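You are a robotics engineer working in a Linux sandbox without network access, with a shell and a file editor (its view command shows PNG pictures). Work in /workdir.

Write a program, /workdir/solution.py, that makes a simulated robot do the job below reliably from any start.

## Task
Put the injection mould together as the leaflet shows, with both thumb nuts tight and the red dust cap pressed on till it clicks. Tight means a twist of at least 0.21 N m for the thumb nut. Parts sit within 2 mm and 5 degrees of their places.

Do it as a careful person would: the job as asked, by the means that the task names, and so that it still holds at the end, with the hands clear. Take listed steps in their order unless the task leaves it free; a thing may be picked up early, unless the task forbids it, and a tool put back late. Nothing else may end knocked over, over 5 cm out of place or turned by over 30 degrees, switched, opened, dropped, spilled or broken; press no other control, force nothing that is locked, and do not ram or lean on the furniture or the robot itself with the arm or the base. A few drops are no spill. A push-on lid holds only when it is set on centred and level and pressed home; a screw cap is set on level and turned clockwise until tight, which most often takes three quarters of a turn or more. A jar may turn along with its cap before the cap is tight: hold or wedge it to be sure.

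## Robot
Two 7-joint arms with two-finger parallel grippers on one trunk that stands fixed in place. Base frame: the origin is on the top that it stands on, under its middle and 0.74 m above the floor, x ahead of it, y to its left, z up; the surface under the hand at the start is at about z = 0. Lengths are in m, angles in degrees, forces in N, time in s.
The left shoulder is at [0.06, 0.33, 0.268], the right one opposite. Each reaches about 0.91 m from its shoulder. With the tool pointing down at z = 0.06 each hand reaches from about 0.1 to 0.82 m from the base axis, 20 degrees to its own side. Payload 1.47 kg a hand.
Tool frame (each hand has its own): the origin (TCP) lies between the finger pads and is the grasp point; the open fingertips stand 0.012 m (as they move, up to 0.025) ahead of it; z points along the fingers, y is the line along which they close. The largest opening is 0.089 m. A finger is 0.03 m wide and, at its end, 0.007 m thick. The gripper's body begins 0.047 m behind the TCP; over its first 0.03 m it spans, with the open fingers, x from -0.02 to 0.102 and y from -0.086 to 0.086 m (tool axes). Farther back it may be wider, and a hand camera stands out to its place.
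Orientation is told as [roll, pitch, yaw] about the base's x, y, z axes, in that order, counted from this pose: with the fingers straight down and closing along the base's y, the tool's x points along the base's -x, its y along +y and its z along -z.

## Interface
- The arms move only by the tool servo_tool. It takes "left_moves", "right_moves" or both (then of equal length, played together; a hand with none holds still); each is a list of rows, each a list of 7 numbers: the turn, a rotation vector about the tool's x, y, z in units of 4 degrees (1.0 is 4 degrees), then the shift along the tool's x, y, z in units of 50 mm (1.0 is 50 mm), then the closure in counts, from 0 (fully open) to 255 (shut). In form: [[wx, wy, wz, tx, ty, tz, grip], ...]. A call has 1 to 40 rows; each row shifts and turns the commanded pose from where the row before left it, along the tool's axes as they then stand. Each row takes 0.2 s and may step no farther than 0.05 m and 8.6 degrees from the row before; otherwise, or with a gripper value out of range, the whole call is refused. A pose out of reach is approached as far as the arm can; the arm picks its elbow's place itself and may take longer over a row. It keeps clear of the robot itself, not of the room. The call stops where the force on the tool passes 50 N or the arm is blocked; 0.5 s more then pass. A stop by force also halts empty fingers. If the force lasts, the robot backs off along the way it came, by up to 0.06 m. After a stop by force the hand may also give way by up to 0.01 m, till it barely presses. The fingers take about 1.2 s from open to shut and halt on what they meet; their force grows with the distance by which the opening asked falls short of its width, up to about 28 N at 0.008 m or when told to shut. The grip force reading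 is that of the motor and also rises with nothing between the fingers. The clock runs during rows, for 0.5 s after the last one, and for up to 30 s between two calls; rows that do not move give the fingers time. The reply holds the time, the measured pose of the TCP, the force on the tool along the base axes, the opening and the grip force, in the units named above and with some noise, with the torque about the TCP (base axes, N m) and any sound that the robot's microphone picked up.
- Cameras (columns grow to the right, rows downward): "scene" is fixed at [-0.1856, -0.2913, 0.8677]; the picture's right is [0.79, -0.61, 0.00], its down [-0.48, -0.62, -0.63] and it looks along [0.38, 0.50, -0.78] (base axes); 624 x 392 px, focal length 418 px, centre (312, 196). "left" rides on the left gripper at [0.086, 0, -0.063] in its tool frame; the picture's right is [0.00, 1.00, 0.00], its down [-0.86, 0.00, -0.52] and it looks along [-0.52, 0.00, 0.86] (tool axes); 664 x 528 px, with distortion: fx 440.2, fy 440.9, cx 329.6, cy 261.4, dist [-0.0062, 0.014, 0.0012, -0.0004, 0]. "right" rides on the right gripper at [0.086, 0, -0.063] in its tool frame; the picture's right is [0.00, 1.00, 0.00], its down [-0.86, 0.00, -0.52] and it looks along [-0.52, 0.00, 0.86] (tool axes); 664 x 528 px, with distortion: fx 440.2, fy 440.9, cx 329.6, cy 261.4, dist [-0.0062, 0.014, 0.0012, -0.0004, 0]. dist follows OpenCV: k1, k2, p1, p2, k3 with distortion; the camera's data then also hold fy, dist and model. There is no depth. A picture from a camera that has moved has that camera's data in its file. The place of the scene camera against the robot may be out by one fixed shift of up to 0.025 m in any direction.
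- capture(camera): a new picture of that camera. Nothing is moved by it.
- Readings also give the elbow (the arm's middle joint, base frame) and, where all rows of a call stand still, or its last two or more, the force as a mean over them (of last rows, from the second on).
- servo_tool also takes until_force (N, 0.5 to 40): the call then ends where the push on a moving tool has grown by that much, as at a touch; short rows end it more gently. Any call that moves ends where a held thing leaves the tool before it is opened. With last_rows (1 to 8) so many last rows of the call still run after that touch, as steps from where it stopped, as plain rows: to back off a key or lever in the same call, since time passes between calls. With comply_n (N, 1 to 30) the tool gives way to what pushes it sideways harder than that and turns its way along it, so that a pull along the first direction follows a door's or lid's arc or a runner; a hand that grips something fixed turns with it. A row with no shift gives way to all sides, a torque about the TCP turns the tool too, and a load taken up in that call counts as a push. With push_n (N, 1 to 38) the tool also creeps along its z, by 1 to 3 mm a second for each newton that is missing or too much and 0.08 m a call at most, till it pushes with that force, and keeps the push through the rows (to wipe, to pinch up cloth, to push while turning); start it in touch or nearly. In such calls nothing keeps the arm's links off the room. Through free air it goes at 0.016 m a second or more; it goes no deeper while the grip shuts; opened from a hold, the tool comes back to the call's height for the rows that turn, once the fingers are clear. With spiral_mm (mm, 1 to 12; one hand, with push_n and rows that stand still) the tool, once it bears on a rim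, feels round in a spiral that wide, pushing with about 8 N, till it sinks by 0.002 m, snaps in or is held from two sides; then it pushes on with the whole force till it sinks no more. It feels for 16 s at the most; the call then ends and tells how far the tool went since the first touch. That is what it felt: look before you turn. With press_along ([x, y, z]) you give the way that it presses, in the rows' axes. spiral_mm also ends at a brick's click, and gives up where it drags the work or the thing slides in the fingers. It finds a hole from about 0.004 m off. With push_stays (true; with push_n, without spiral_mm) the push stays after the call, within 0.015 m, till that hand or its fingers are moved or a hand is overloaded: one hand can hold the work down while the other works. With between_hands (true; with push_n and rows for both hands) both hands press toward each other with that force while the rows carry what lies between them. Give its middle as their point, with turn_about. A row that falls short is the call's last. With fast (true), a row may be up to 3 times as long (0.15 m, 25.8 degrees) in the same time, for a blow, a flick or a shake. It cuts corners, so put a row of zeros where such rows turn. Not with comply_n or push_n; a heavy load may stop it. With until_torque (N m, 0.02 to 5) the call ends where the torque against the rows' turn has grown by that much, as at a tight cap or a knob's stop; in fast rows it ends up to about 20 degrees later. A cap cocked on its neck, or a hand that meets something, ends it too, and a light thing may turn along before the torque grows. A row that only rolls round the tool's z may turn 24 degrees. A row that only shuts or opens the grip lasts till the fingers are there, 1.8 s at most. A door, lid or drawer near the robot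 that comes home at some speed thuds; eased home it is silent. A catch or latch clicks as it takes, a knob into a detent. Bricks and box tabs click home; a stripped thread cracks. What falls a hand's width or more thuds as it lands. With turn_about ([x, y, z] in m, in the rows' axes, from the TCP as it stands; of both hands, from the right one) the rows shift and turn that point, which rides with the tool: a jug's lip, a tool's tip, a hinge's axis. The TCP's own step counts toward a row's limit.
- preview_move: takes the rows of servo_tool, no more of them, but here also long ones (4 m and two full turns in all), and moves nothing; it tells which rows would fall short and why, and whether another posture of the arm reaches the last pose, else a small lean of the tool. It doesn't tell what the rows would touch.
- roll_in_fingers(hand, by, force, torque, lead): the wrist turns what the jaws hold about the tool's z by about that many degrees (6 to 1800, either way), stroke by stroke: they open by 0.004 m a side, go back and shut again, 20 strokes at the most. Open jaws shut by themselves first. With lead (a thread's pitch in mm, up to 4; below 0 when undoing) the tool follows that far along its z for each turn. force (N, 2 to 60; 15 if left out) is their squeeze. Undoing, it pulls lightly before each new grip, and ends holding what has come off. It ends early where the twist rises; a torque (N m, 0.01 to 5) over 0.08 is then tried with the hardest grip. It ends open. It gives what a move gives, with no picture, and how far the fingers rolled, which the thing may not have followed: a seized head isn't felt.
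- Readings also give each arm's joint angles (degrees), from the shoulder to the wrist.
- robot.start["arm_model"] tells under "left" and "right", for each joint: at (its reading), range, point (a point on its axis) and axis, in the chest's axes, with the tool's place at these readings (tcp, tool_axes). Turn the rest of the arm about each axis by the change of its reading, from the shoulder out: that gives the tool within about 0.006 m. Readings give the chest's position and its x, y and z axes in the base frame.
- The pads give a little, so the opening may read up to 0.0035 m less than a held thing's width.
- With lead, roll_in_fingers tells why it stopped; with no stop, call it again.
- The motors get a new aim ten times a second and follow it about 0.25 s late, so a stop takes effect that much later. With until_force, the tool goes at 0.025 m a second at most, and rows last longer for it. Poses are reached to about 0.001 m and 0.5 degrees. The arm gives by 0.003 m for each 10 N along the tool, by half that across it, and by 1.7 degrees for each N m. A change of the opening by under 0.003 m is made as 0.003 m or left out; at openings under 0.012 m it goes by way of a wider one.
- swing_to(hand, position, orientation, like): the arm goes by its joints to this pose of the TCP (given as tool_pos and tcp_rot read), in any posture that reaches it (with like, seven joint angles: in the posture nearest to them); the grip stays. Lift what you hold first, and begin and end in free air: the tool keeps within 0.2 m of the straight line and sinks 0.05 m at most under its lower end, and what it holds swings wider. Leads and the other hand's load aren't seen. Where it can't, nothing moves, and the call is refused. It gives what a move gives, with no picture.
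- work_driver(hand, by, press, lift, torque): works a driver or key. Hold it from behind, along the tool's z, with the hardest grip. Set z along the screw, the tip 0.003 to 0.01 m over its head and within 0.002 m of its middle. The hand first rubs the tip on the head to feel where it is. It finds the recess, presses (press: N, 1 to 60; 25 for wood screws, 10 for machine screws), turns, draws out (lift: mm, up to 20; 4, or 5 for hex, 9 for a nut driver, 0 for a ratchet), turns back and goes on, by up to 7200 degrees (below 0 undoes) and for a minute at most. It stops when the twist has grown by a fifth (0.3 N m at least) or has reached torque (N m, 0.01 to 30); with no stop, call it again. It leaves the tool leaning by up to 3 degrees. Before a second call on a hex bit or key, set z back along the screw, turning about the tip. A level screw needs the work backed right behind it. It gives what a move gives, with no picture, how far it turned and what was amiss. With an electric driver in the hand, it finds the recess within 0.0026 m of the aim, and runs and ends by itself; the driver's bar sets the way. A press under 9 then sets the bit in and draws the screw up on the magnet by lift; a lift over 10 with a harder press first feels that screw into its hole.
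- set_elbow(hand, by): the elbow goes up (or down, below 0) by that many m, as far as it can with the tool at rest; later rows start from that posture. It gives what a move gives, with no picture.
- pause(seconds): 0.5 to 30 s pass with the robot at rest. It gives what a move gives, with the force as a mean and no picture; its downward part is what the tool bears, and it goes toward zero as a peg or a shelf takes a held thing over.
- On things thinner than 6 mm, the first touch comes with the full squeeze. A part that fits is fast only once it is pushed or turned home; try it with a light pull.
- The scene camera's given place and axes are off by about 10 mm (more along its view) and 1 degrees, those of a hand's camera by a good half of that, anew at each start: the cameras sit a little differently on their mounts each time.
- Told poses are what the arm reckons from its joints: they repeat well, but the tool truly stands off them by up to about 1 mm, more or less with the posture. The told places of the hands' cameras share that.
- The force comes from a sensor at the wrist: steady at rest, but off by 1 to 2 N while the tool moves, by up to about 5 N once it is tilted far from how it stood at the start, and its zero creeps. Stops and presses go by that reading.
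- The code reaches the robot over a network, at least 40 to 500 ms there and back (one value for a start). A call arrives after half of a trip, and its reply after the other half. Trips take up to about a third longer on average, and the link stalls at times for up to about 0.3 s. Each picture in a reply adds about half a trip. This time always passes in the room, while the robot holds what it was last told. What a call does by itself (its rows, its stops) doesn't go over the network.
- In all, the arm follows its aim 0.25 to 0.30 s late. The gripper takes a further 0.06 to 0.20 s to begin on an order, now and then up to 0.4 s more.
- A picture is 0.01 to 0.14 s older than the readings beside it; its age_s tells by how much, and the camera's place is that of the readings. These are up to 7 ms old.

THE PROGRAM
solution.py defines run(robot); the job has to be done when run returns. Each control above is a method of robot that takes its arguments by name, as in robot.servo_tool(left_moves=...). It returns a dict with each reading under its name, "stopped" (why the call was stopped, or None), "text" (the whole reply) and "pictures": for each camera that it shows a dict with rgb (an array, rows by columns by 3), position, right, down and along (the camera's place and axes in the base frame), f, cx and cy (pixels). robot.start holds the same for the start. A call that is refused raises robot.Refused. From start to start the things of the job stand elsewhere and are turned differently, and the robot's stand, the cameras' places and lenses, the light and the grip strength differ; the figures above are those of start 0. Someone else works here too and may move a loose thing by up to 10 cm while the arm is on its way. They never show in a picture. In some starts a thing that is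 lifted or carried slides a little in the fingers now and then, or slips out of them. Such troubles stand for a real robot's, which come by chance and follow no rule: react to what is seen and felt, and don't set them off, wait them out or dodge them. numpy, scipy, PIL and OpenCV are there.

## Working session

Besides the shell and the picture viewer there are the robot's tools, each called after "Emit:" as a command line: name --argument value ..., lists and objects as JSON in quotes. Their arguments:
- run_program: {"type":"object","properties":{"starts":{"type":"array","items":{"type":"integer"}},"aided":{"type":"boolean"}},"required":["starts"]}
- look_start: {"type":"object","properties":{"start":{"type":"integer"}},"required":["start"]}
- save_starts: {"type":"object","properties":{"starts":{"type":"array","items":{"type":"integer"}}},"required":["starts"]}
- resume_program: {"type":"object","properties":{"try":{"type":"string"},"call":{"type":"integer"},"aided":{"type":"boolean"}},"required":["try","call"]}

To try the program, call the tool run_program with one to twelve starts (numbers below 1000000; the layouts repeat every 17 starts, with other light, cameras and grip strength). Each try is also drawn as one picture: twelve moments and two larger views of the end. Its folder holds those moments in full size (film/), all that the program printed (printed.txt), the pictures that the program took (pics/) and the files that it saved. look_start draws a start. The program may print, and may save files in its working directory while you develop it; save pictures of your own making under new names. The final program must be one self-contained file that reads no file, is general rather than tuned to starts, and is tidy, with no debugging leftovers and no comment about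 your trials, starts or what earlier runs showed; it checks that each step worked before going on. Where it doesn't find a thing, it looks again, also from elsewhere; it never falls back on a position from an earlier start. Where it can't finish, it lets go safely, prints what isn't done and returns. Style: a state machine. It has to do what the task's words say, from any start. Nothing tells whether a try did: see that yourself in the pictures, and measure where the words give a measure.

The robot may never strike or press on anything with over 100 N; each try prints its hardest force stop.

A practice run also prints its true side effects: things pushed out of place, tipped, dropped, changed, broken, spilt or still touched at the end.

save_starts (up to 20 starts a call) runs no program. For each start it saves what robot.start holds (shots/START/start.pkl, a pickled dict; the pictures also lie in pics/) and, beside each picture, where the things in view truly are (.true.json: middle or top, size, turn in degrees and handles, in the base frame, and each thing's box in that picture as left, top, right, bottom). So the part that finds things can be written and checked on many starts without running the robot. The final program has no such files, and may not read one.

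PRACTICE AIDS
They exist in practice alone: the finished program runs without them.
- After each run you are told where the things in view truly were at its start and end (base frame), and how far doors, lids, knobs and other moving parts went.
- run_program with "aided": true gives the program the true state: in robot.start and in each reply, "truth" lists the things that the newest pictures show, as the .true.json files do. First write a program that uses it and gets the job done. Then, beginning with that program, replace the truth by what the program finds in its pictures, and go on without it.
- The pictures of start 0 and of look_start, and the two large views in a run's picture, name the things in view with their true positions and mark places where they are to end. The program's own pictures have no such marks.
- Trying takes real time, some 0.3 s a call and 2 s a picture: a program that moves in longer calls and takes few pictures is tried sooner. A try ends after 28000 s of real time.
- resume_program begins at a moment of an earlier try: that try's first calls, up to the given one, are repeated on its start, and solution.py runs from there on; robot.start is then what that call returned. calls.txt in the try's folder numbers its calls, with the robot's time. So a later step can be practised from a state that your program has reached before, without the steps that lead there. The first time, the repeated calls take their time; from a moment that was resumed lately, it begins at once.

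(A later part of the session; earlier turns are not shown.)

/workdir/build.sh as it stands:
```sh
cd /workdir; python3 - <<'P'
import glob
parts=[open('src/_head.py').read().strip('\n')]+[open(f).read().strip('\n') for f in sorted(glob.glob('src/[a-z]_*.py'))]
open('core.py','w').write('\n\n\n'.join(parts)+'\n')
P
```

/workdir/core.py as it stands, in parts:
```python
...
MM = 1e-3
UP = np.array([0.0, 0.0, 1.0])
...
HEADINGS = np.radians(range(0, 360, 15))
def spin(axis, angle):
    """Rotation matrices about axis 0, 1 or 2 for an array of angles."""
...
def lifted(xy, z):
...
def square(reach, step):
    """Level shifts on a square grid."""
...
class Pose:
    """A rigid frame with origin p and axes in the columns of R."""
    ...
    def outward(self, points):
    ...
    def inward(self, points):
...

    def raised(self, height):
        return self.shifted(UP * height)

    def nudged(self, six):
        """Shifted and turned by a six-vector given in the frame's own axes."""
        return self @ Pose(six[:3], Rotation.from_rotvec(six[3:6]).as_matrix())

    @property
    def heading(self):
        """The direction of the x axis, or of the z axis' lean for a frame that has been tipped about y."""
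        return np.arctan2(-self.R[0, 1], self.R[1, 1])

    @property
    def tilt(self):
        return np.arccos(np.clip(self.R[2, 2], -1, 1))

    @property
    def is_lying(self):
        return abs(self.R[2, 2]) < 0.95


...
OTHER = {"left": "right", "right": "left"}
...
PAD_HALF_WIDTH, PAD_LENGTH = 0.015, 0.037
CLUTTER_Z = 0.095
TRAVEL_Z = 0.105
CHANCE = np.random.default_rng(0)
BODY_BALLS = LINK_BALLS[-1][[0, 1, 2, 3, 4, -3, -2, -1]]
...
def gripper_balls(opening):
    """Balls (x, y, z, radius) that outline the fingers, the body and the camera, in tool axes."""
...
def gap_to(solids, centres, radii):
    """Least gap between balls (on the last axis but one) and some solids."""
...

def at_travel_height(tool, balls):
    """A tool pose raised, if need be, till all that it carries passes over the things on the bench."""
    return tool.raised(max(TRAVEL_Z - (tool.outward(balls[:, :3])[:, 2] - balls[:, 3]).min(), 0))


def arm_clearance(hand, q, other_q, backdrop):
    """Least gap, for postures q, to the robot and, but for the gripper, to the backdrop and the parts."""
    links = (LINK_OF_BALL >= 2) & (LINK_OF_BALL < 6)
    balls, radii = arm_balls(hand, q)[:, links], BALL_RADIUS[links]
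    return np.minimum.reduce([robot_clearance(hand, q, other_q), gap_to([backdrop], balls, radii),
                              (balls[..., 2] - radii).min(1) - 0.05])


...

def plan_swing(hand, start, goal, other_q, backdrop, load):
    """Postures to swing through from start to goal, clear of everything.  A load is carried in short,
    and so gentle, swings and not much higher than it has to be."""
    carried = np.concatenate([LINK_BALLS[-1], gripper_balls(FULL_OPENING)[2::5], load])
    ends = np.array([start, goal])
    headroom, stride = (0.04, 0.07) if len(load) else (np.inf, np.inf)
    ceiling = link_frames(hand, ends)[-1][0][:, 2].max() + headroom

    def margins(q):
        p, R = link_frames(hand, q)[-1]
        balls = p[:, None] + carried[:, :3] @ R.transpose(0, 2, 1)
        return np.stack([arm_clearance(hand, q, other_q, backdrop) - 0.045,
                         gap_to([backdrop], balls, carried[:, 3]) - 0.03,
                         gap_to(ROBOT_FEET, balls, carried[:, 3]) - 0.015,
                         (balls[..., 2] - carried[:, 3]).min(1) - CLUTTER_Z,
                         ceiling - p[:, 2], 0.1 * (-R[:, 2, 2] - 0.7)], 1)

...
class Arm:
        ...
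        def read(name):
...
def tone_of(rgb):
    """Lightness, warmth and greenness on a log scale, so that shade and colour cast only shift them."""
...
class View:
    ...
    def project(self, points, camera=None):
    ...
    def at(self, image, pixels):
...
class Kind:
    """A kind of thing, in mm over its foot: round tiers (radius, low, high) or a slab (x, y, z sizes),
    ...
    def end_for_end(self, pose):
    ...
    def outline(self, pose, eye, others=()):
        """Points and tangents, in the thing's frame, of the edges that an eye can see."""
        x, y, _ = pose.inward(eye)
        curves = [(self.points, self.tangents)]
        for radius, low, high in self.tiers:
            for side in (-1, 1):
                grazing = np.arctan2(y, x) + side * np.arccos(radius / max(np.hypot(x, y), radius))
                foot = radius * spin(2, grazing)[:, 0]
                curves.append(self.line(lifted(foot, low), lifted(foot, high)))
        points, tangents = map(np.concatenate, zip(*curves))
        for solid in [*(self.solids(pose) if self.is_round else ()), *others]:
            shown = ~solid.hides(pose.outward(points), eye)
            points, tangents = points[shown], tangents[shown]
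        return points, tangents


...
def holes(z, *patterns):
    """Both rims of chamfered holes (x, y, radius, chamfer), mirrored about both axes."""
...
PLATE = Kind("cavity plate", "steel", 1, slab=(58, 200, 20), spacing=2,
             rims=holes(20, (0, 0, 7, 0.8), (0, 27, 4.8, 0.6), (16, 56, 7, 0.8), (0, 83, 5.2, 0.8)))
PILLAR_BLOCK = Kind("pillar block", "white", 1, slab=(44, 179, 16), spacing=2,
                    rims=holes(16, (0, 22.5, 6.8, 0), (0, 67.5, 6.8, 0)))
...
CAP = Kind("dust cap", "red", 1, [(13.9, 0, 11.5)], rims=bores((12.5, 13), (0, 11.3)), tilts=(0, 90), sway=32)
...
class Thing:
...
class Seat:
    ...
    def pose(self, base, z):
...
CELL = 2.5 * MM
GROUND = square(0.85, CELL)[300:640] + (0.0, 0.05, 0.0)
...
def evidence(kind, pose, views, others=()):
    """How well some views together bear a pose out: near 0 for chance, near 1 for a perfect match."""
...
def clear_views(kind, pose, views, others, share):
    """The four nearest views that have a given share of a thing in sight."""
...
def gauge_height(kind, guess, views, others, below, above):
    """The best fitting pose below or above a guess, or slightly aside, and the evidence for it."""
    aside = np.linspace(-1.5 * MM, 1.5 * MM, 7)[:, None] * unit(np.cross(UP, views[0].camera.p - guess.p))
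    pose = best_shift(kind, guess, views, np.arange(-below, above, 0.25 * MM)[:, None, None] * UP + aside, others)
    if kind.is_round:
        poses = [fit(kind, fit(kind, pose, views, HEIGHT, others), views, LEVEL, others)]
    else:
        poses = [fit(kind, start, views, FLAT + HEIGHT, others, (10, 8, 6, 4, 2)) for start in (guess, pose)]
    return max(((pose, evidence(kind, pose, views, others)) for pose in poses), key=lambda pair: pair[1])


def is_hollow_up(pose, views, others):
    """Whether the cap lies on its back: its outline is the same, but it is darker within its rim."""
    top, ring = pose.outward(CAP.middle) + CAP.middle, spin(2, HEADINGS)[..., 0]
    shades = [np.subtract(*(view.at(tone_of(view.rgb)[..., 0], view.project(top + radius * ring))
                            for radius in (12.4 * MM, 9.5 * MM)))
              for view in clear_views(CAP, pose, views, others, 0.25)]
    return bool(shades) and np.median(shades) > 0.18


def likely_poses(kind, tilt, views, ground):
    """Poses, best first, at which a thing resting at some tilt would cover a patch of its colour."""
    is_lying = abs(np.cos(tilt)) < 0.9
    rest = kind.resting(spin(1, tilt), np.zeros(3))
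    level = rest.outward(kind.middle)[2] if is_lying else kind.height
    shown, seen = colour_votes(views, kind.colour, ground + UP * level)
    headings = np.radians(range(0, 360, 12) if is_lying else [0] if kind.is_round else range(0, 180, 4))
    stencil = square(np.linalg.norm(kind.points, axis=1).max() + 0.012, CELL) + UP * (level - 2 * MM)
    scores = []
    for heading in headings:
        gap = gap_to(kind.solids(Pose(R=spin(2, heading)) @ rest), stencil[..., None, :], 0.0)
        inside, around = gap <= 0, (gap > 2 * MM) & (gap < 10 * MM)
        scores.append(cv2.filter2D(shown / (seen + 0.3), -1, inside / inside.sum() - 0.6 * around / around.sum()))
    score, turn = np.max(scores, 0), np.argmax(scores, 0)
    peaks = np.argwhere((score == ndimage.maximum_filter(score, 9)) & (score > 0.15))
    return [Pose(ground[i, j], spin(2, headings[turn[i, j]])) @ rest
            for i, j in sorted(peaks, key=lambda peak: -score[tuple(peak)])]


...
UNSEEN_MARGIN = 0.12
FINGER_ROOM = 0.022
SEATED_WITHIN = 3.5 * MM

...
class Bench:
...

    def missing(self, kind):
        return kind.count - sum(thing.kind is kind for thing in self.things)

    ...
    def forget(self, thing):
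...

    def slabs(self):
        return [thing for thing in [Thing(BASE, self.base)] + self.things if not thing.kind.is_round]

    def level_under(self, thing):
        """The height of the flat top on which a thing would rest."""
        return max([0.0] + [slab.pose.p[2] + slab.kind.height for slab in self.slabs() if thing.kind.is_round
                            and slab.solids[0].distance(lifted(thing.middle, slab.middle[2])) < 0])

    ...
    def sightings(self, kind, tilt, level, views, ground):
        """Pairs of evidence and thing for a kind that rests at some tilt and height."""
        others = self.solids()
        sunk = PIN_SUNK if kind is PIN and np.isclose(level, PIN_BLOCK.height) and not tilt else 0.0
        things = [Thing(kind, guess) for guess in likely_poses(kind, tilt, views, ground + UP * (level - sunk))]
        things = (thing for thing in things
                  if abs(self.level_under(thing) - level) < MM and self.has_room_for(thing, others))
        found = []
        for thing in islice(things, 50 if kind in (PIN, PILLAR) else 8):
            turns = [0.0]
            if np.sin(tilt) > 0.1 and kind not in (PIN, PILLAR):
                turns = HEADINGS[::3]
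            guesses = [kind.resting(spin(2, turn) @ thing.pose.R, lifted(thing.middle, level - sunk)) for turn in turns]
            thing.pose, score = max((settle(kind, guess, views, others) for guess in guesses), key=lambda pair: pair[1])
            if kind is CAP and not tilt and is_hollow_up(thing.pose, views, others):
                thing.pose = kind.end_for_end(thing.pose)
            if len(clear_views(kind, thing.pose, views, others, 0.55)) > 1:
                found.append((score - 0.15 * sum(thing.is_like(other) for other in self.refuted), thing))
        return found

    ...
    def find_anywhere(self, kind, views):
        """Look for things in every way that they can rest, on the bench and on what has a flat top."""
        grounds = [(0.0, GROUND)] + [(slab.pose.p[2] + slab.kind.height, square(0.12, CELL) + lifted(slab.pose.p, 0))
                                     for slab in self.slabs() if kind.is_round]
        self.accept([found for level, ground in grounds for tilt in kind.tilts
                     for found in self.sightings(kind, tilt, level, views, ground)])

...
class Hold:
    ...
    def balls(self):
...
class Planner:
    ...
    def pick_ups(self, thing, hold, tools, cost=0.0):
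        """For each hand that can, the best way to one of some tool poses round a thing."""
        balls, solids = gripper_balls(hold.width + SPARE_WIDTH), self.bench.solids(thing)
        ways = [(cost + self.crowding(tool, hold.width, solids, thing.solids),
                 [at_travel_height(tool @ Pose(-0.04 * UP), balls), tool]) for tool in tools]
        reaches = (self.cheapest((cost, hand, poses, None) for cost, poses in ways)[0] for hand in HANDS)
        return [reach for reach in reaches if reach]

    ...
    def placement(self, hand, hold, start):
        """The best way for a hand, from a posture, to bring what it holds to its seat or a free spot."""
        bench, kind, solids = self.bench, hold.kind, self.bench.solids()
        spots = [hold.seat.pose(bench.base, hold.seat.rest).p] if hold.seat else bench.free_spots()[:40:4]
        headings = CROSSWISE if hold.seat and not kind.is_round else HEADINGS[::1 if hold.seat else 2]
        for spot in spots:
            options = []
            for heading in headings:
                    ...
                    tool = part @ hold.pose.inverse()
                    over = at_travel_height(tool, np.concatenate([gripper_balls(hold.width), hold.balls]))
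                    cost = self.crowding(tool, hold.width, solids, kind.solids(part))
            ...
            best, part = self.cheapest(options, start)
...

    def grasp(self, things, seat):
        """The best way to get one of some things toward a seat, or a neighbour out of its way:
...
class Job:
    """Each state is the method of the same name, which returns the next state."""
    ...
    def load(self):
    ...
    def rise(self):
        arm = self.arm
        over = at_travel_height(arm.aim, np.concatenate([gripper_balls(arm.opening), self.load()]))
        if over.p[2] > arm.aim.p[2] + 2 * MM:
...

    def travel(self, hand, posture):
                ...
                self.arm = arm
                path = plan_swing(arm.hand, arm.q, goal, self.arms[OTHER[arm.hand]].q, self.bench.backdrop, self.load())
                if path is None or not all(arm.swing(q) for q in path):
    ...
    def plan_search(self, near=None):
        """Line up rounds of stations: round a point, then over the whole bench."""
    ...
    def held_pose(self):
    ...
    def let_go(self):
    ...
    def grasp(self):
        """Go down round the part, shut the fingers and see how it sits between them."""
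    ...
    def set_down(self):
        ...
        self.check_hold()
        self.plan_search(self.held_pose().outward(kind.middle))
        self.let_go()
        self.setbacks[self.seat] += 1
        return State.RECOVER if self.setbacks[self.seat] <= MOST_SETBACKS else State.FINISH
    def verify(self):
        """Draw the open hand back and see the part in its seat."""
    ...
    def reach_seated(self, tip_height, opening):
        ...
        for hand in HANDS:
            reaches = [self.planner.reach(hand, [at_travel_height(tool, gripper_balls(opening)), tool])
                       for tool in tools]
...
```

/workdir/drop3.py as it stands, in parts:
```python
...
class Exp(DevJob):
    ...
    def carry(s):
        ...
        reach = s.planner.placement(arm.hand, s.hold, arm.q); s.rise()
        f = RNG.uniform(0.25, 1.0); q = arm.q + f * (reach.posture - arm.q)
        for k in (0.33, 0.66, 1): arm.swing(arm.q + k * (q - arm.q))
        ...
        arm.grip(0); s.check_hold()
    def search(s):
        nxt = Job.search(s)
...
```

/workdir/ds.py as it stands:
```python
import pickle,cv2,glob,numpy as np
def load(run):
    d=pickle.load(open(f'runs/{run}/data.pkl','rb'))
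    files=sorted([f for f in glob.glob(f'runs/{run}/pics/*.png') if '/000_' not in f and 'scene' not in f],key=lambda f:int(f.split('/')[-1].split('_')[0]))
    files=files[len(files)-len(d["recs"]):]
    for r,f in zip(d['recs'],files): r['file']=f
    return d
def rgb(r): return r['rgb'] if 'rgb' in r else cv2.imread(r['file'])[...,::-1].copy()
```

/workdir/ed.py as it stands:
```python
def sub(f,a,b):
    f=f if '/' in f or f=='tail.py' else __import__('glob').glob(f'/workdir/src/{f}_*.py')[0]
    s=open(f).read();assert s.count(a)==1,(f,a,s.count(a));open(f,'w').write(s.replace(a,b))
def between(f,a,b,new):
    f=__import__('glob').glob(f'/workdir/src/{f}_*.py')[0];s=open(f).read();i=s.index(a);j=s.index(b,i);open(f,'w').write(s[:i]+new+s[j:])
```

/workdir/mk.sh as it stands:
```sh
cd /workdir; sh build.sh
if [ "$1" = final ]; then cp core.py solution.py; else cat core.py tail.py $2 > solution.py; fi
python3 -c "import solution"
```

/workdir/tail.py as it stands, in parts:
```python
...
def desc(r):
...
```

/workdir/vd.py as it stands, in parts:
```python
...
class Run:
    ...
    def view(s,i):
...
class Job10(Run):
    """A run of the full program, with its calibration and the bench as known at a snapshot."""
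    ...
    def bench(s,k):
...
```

```bash
cd /workdir && cp -r src old/src_before_flip && grep -n "at_travel_height\|CLUTTER_Z\|TRAVEL_Z\|plan_swing\|kind.height" core.py && python3 - <<'E'
from ed import *
# outline of either face
sub('e','''        x, y, _ = pose.inward(eye)
        curves = [(self.points, self.tangents)]
''','''        x, y, z = pose.inward(eye)
        curves = [(self.points if self.is_round or z > 0 else self.points * (1, 1, 0), self.tangents)]
''')
sub('e','''PILLAR_BLOCK = Kind(''','''CAVITIES = Kind("cavities under the plate", "steel", 1, rims=holes(20, (0, 27, 15.8, 0)))
PILLAR_BLOCK = Kind(''')
sub('e','''    @property
    def solids(self):
''','''    @property
    def top(self):
        return self.pose.outward(self.kind.hull)[:, 2].max()

    @property
    def solids(self):
''')
between('f','def is_hollow_up','def likely_poses','''def is_hollow_up(kind, pose, views, others):
    """Whether the plate or the cap lies on its back, which their outlines do not tell: the plate then
    shows its cavities, and the cap is darker within its rim."""
    views = clear_views(kind, pose, views, others, 0.25)
    if kind is PLATE:
        return evidence(CAVITIES, pose, views, others) > 0.5
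    top, ring = pose.outward(CAP.middle) + CAP.middle, spin(2, HEADINGS)[..., 0]
    shades = [np.subtract(*(view.at(tone_of(view.rgb)[..., 0], view.project(top + radius * ring))
                            for radius in (12.4 * MM, 9.5 * MM))) for view in views]
    return bool(shades) and np.median(shades) > 0.18


''')
sub('g',"if kind is CAP and not tilt and is_hollow_up(thing.pose, views, others):","if kind in (PLATE, CAP) and not tilt and is_hollow_up(kind, thing.pose, views, others):")
sub('g','''        return max([0.0] + [slab.pose.p[2] + slab.kind.height for slab in self.slabs() if thing.kind.is_round
''','''        return max([0.0] + [slab.top for slab in self.slabs() if thing.kind.is_round
''')
sub('g','''        grounds = [(0.0, GROUND)] + [(slab.pose.p[2] + slab.kind.height, square(0.12, CELL) + lifted(slab.pose.p, 0))
''','''        grounds = [(0.0, GROUND)] + [(slab.top, square(0.12, CELL) + lifted(slab.middle, 0))
''')
sub('g','''    def missing(self, kind):
''','''    @property
    def clutter(self):
        """The height above which nothing on the bench is in the way."""
        return max([USUAL_CLUTTER] + [thing.top + 0.015 for thing in self.loose])

    def missing(self, kind):
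''')
sub('g','''FINGER_ROOM = 0.022
''','''USUAL_CLUTTER = 0.095
FINGER_ROOM = 0.022
''')
sub('g','''    def slabs(self):
''','''    def over(self, tool, balls):
        """A tool pose raised, if need be, till all that it carries passes over the things on the bench."""
        lowest = (tool.outward(balls[:, :3])[:, 2] - balls[:, 3]).min()
        return tool.raised(max(self.clutter + 0.01 - lowest, 0))

    def slabs(self):
''')
between('b','def at_travel_height','def arm_clearance','')
sub('b','CLUTTER_Z = 0.095\nTRAVEL_Z = 0.105\n','')
sub('b','def plan_swing(hand, start, goal, other_q, backdrop, load):','def plan_swing(hand, start, goal, other_q, bench, load):')
sub('b','''        return np.stack([arm_clearance(hand, q, other_q, backdrop) - 0.045,
                         gap_to([backdrop], balls, carried[:, 3]) - 0.03,
''','''        return np.stack([arm_clearance(hand, q, other_q, bench.backdrop) - 0.045,
                         gap_to([bench.backdrop], balls, carried[:, 3]) - 0.03,
''')
sub('b','.min(1) - CLUTTER_Z,','.min(1) - clutter,')
sub('b','''    ends = np.array([start, goal])
''','''    ends, clutter = np.array([start, goal]), bench.clutter
''')
sub('h','[at_travel_height(tool @ Pose(-0.04 * UP), balls), tool]','[self.bench.over(tool @ Pose(-0.04 * UP), balls), tool]')
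sub('h','over = at_travel_height(tool, np','over = bench.over(tool, np')
sub('i','over = at_travel_height(arm.aim, np','over = self.bench.over(arm.aim, np')
sub('i','[at_travel_height(tool, gripper_balls(opening)), tool]','[self.bench.over(tool, gripper_balls(opening)), tool]')
sub('i','self.arms[OTHER[arm.hand]].q, self.bench.backdrop, self.load())','self.arms[OTHER[arm.hand]].q, self.bench, self.load())')
sub('i','''        self.plan_search(self.held_pose().outward(kind.middle))
        self.let_go()
''','''        if kind.is_round:
            self.plan_search(self.held_pose().outward(kind.middle))
        else:
            self.bench.loose.append(Thing(kind, self.held_pose()))
        self.let_go()
''')
E
sh build.sh; cat > t54.py <<'E'
from vd import *
from tail import desc
for name in ('022_start44','023_start44','024_start44','025_start44','026_start44'):
    r=Job10(name);vs=r.views('search');k=max(i for i,s in enumerate(r.snaps) if s['state']=='SEARCH');b=r.bench(k)
    b.find_anywhere(PLATE,vs);th=[t for t in b.loose if t.kind is PLATE];p=th[0].pose
    print(name,np.degrees(p.tilt),p.p,evidence(CAVITIES,p if p.tilt<1 else PLATE.end_for_end(p),vs,b.solids(th[0])))
    P=Planner(b);seat=r.seats[8]
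    for step in range(3):
        t0=time.time();plan=P.grasp(th,seat)
        if not plan: print('  none');break
        re,t,h=plan;b.forget(t);pl=P.placement(re.hand,h,re.posture);part=pl.tool@h.pose
        print('  ',desc(re),h.pose.p*1e3,'->',desc(pl),'tilt',np.degrees(h.tilt).round(),Thing(PLATE,part).middle*1e3,'seat' if h.seat else '',round(time.time()-t0,1))
        if h.seat: break
        th=[Thing(PLATE,part)];b.loose+=th
E
sed -i 's/^from tail import desc$/def desc(r):\n    R = r.tool.R; return f"{r.hand} hd {np.degrees(np.arctan2(R[0,1],-R[1,1])):.0f} lean {np.degrees(np.arctan2(-R[2,0],-R[2,2])):.0f} c {r.cost:.2f}"/' t54.py; python3 t54.py
```

```text
219:CLUTTER_Z = 0.095
220:TRAVEL_Z = 0.105
292:def at_travel_height(tool, balls):
294:    return tool.raised(max(TRAVEL_Z - (tool.outward(balls[:, :3])[:, 2] - balls[:, 3]).min(), 0))
336:def plan_swing(hand, start, goal, other_q, backdrop, load):
350:                         (balls[..., 2] - carried[:, 3]).min(1) - CLUTTER_Z,
868:    level = rest.outward(kind.middle)[2] if is_lying else kind.height
965:        return max([0.0] + [slab.pose.p[2] + slab.kind.height for slab in self.slabs() if thing.kind.is_round
1046:        grounds = [(0.0, GROUND)] + [(slab.pose.p[2] + slab.kind.height, square(0.12, CELL) + lifted(slab.pose.p, 0))
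1139:        width = kind.height
1194:        hold = choose_hold(kind, gripped, axes[0], level + share * kind.height, aside=aside)
1243:                 [at_travel_height(tool @ Pose(-0.04 * UP), balls), tool]) for tool in tools]
1265:                    over = at_travel_height(tool, np.concatenate([gripper_balls(hold.width), hold.balls]))
1394:        over = at_travel_height(arm.aim, np.concatenate([gripper_balls(arm.opening), self.load()]))
1405:                path = plan_swing(arm.hand, arm.q, goal, self.arms[OTHER[arm.hand]].q, self.bench.backdrop, self.load())
1654:            reaches = [self.planner.reach(hand, [at_travel_height(tool, gripper_balls(opening)), tool])
022_start44 8.537736462515939e-07 [0.39 0.01 0.  ] -0.0001490432454025985
   left hd 104 lean -0 c 0.66 [ 0.   0.  24.2] -> left hd 90 lean -0 c 0.86 tilt 0.0 [279.67  20.03  40.  ] seat 0.1
023_start44 179.99999879258172 [0.42 0.02 0.02] 0.8369778660918248
   left hd -81 lean 26 c 10.87 [3.  0.  6.2] -> left hd 90 lean -64 c 0.93 tilt 90.0 [394.67  25.   100.  ]  0.4
   right hd 90 lean 32 c 6.37 [-17.    0.   21.2] -> right hd -90 lean -58 c 1.69 tilt 0.0 [394.67  25.    10.  ]  0.5
   left hd 90 lean -0 c 0.66 [ 0.  -0.  24.2] -> left hd 90 lean 0 c 0.87 tilt 0.0 [279.67  20.03  40.  ] seat 0.1
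024_start44 179.99999879258172 [0.38 0.03 0.02] 0.8112918522203802
   left hd -75 lean 26 c 10.83 [3.  0.  6.2] -> left hd 90 lean -64 c 0.93 tilt 90.0 [394.67  25.   100.  ]  0.5
   right hd 90 lean 32 c 6.37 [-17.    0.   21.2] -> right hd -90 lean -58 c 1.69 tilt 0.0 [394.67  25.    10.  ]  0.5
   left hd 90 lean -0 c 0.66 [ 0.  -0.  24.2] -> left hd 90 lean -0 c 0.87 tilt 0.0 [279.67  20.03  40.  ] seat 0.1
025_start44 179.99999914622634 [0.42 0.01 0.02] 0.8296988254347103
   left hd -84 lean 26 c 10.87 [ 3.  -0.   6.2] -> left hd 90 lean -64 c 0.94 tilt 90.0 [394.67  25.   100.  ]  0.5
   right hd 90 lean 32 c 6.37 [-17.   -0.   21.2] -> right hd -90 lean -58 c 1.69 tilt 0.0 [394.67  25.    10.  ]  0.5
   left hd -90 lean -0 c 0.66 [ 0.   0.  24.2] -> left hd -90 lean -0 c 0.87 tilt 0.0 [279.67  20.03  40.  ] seat 0.1
026_start44 179.99999852122068 [0.37 0.02 0.02] 0.8193763108543416
   left hd -90 lean 26 c 10.89 [3.  0.  6.2] -> left hd 90 lean -64 c 0.95 tilt 90.0 [394.67  25.   100.  ]  0.7
   right hd 90 lean 32 c 6.37 [-17.   -0.   21.2] -> right hd -90 lean -58 c 1.69 tilt 0.0 [394.67  25.    10.  ]  0.5
   left hd 90 lean -0 c 0.66 [ 0.   0.  24.2] -> left hd 90 lean 0 c 0.87 tilt 0.0 [279.67  20.03  40.  ] seat 0.1
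```

```bash
cd /workdir && python3 - <<'E'
s=open('drop3.py').read()
s=s[:s.index('    def search(s):')].replace("RNG.uniform(0.25, 1.0)","RNG.uniform(0.45, 1.0)")+'''    def verify(s):
        nxt = Job.verify(s); print('PLATE HOME'); raise Stop
'''
open('drop4.py','w').write(s)
E
python3 mkres.py 021_start44 359 drop4.py
```

```text
resume at call 359
```

Emit:
resume_program --try "021_start44" --call 359 --aided true

```text
start 44: the program ran to its end; ended at 844 s after 148 calls; force stops 0; side effects: none; picture: runs/027_start44/film.png
truly, at the start (base frame, m): guide pillar middle [0.345, 0.233, 0.021], turned 90.0 degrees; guide pillar middle [0.417, 0.25, 0.021], turned 60.0 degrees; guide pillar middle [0.205, 0.349, 0.021], turned -36.0 degrees; guide pillar middle [0.156, 0.256, 0.021], turned 10.0 degrees; core insert middle [0.223, 0.158, 0.016], turned 46.0 degrees; core pin middle [0.358, -0.149, 0.027], turned -88.0 degrees; core insert middle [0.342, 0.284, 0.016], turned 170.0 degrees; core pin middle [0.36, -0.193, 0.027], turned -88.0 degrees; cavity plate middle [0.398, 0.004, 0.01], turned 100.0 degrees; sprue bush middle [0.197, -0.077, 0.02], turned 100.0 degrees; locating ring middle [0.175, 0.048, 0.005], turned 77.0 degrees; dust cap middle [0.268, -0.142, 0.006], turned 18.0 degrees; thumb nut middle [0.27, -0.267, 0.009], turned 86.0 degrees; thumb nut middle [0.125, -0.18, 0.009], turned 165.0 degrees; pillar block middle [0.26, 0.305, 0.008], turned -90.0 degrees; mould leaflet middle [0.59, 0.024, 0.133], turned -88.0 degrees
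truly, at the end (base frame, m): guide pillar middle [0.296, -0.036, 0.033], turned 14.0 degrees; guide pillar middle [0.296, 0.076, 0.033], turned -31.0 degrees; guide pillar middle [0.264, -0.036, 0.033], turned -82.0 degrees; guide pillar middle [0.264, 0.076, 0.033], turned 84.0 degrees; core insert middle [0.28, -0.007, 0.028], turned 52.0 degrees; core pin middle [0.28, 0.047, 0.034], turned -27.0 degrees; core insert middle [0.28, 0.047, 0.028], turned 158.0 degrees; core pin middle [0.28, -0.007, 0.034], turned -27.0 degrees; cavity plate middle [0.28, 0.02, 0.04], turned -90.0 degrees; sprue bush middle [0.197, -0.077, 0.02], turned 100.0 degrees; locating ring middle [0.175, 0.048, 0.005], turned 77.0 degrees; dust cap middle [0.268, -0.142, 0.006], turned 18.0 degrees; thumb nut middle [0.27, -0.267, 0.009], turned 86.0 degrees; thumb nut middle [0.125, -0.18, 0.009], turned 165.0 degrees; pin block middle [0.36, -0.197, 0.008], turned -88.0 degrees; mould leaflet middle [0.59, 0.024, 0.133], turned -88.0 degrees
PLATE HOME setbacks 3
```

```bash
cd /workdir && cut -c1-220 runs/027_start44/log.txt
```

```text
359 0s pic0 INSPECT
== cavity plate [397.8   4.   10. ] tilt 0 left hd 100 lean -0 c 0.66  cpu 0
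365 601s pic2 APPROACH
    | truth-est [ 0.5 -0.1  0. ] tilt 0
370 609s pic3 GRASP
   held [ 0.2 -0.3 24.1] open 57.9 left hd 100 lean -0 c 0.66  | truth-est [ 1.  -0.2 -0. ] tilt 0
374 617s pic4 CARRY
   DROP 0.59 [ 46.3 -10.1 109.2] 4.0
carry: the cavity plate is not in the fingers
381 630s pic4 RECOVER
382 631s pic4 SEARCH
   gauge cavity plate 4 [-0.   0.1  3. ] 0.30
   new cavity plate[407.4  21.7  10. ]/180 gone [] missing [] cpu 5
== cavity plate [407.4  21.7  10. ] tilt 180 left hd -82 lean 26 c 10.91 SHIFT cpu 1
395 647s pic8 APPROACH
    | truth-est [ 0.9  1.1 -0. ] tilt 180
400 657s pic9 GRASP
   held [3.6 0.4 6. ] open 57.9 left hd -82 lean 26 c 10.91  | truth-est [ 0.3  1.9 -0. ] tilt 180
404 666s pic10 CARRY
   gauge cavity plate 1 [-0.9  0.  -0.7] 0.44
   held [ 3.1 -0.5  6.3] open 57.9 left hd 90 lean -64 c 0.94  | truth-est [ 0.6  0.8 -0. ] tilt 90
420 690s pic11 SET_DOWN
   call 421 servo_tool {'until_force': 3.0} stopped in row 9 (left hand): the force on the tool changed by as much as w tcp [114.8 -11.7 100.5] F [0.1, -2.7, -4.0] []
422 694s pic11 RECOVER
== cavity plate [394.   25.3 100.4] tilt 90 right hd 90 lean 32 c 6.33 SHIFT cpu 0
424 701s pic11 APPROACH
    | truth-est [ 0.8  0.1 -0.4] tilt 90
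443 736s pic12 GRASP
   held [-16.7   0.3  21. ] open 57.9 right hd 90 lean 32 c 6.33  | truth-est [-0.5 -0.5 -0.4] tilt 90
447 745s pic13 CARRY
   gauge cavity plate 1 [ 0.1 -0.6 -0.5] 0.84
   held [-16.8   0.2  21.8] open 57.9 right hd -90 lean -58 c 1.78  | truth-est [ 0.8 -0.5  0.1] tilt 0
469 776s pic14 SET_DOWN
   call 470 servo_tool {'until_force': 3.0} stopped in row 10 (right hand): the force on the tool changed by as much as tcp [115.7  13.6  26. ] F [-0.8, -0.5, -2.4] []
471 782s pic14 RECOVER
== cavity plate [395.5  24.1  10.3] tilt 0 left hd -90 lean -0 c 0.62  cpu 0
473 788s pic14 APPROACH
    | truth-est [ 0.4  0.7 -0.3] tilt 0
491 815s pic15 GRASP
   held [-0.3 -0.4 24.4] open 57.9 left hd -91 lean -0 c 0.62  | truth-est [ 0.5  0.4 -0.3] tilt 0
495 824s pic16 CARRY
   gauge cavity plate 1 [-0.1  0.3 -0.3] 0.72
   held [-0.6 -0.3 24.7] open 57.9 left hd -90 lean -0 c 0.79  | truth-est [-0.2 -0.6 -0.2] tilt 0
502 834s pic17 INSERT
   call 503 servo_tool {'until_force': 8.0} stopped in row 19 (left hand): the force on the tool changed by as much as  tcp [-0.1 -0.7 54.9] F [0.1, -0.6, -4.5] []
504 841s pic17 VERIFY
   gauge cavity plate 1 [ 0.1 -0.3 -0.1] 0.85
PLATE HOME
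```

```bash
cd /workdir && ls && wc -l src/*.py core.py solution.py && cat mk.sh build.sh && cat drop4.py && cat mkres.py
```

```text
__pycache__
asm0.py
asm1.py
build.sh
collect.py
core.py
dev.py
dig.sh
drop.py
drop2.py
drop3.py
drop4.py
ds.py
e1.py
ed.py
exp.py
expA.py
gather.py
mk.sh
mkres.py
mont.py
old
pics
runs
shots
show.py
shp.py
solution.py
src
start0
t1.py
t10.py
t11.py
t12.py
t13.py
t14.py
t15.py
t16.py
t17.py
t18.py
t19.py
t2.py
t20.py
t21.py
t22.py
t23.py
t24.py
t25.py
t26.py
t27.py
t28.py
t3.py
t30.py
t31.py
t32.py
t33.py
t34.py
t35.py
t36.py
t37.py
t38.py
t38b.py
t39.py
t4.py
t40.py
t41.py
t42.py
t43.py
t44.py
t45.py
t46.py
t47.py
t48.py
t49.py
t5.py
t50.py
t51.py
t52.py
t53.py
t54.py
t6.py
t7.py
t8.py
t9.py
tail.py
tmp
vd.py
vis0.py
    18 src/_head.py
   191 src/a_kin.py
   176 src/b_room.py
    90 src/c_arm.py
   113 src/d_view.py
   147 src/e_shape.py
   161 src/f_search.py
   184 src/g_bench.py
   212 src/h_plan.py
   442 src/i_job.py
  1752 core.py
  1851 solution.py
  5337 total
cd /workdir; sh build.sh
if [ "$1" = final ]; then cp core.py solution.py; else cat core.py tail.py $2 > solution.py; fi
python3 -c "import solution"
cd /workdir; python3 - <<'P'
import glob
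parts=[open('src/_head.py').read().strip('\n')]+[open(f).read().strip('\n') for f in sorted(glob.glob('src/[a-z]_*.py'))]
open('core.py','w').write('\n\n\n'.join(parts)+'\n')
P

RNG = np.random.default_rng()
class Stop(Exception): pass
class Exp(DevJob):
    dropped = False
    def run(s):
        try: Job.run(s)
        except Stop: pass
    def carry(s):
        arm = s.arm
        if s.dropped: return Job.carry(s)
        s.dropped = True
        reach = s.planner.placement(arm.hand, s.hold, arm.q); s.rise()
        f = RNG.uniform(0.45, 1.0); q = arm.q + f * (reach.posture - arm.q)
        for k in (0.33, 0.66, 1): arm.swing(arm.q + k * (q - arm.q))
        print('   DROP', round(f, 2), (s.held_pose().p - s.bench.base.p) * 1e3, np.degrees(s.held_pose().heading).round())
        arm.counts = max(255 * (1 - (s.hold.width + 0.004) / FULL_OPENING), 0); arm.move(arm.aim @ Pose((RNG.normal() * 0.003, RNG.normal() * 0.003, 0)), rest=2)
        arm.grip(0); s.check_hold()
    def verify(s):
        nxt = Job.verify(s); print('PLATE HOME'); raise Stop
import sys,pickle,base64,subprocess
run,call=sys.argv[1],int(sys.argv[2])
sn=[s for s in pickle.load(open(f'runs/{run}/data.pkl','rb'))['snaps'] if s['call']<=call and s['state']=='CHOOSE'][-1]
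print('resume at call',sn['call'])
extra=open(sys.argv[3]).read() if len(sys.argv)>3 else '\nExp = DevJob\n'
open('tmp/res.py','w').write(extra+f'''
import base64
class Resumed(Exp):
    def __init__(s, robot):
        super().__init__(robot); sn = pickle.loads(base64.b64decode({base64.b64encode(pickle.dumps(sn))!r})); b = s.bench; robot.n = sn['call']
        for h, a in sn['arms'].items():
            m = s.arms[h]; m.mount = Pose(*a['mount']); m.base = Pose(*a['base']); m.bench_tone = a['bench_tone']; m.counts = a['counts']
        b.base = Pose(*sn['base']); b.front = sn['front']; b.bare = np.unpackbits(sn['bare'])[:b.bare.size].reshape(b.bare.shape) > 0; b.backdrop.__dict__.update(sn['backdrop']); un = lambda t: Thing(KINDS[t[0]], Pose(t[1], t[2]))
        b.loose = [un(t) for t in sn['loose']]; b.fitted = {{s.seats[i]: un(t) for i, t in sn['fitted'].items()}}; s.arm = s.arms[sn['hand']]
        s.begun = set(s.seats[:(sn['seat'] or 0) + 1])
        if hasattr(s, 'resumed'): s.resumed()
_run2 = run
def run(robot): _run2(robot, Resumed)
''')
subprocess.run('sh mk.sh dev tmp/res.py',shell=True)
```

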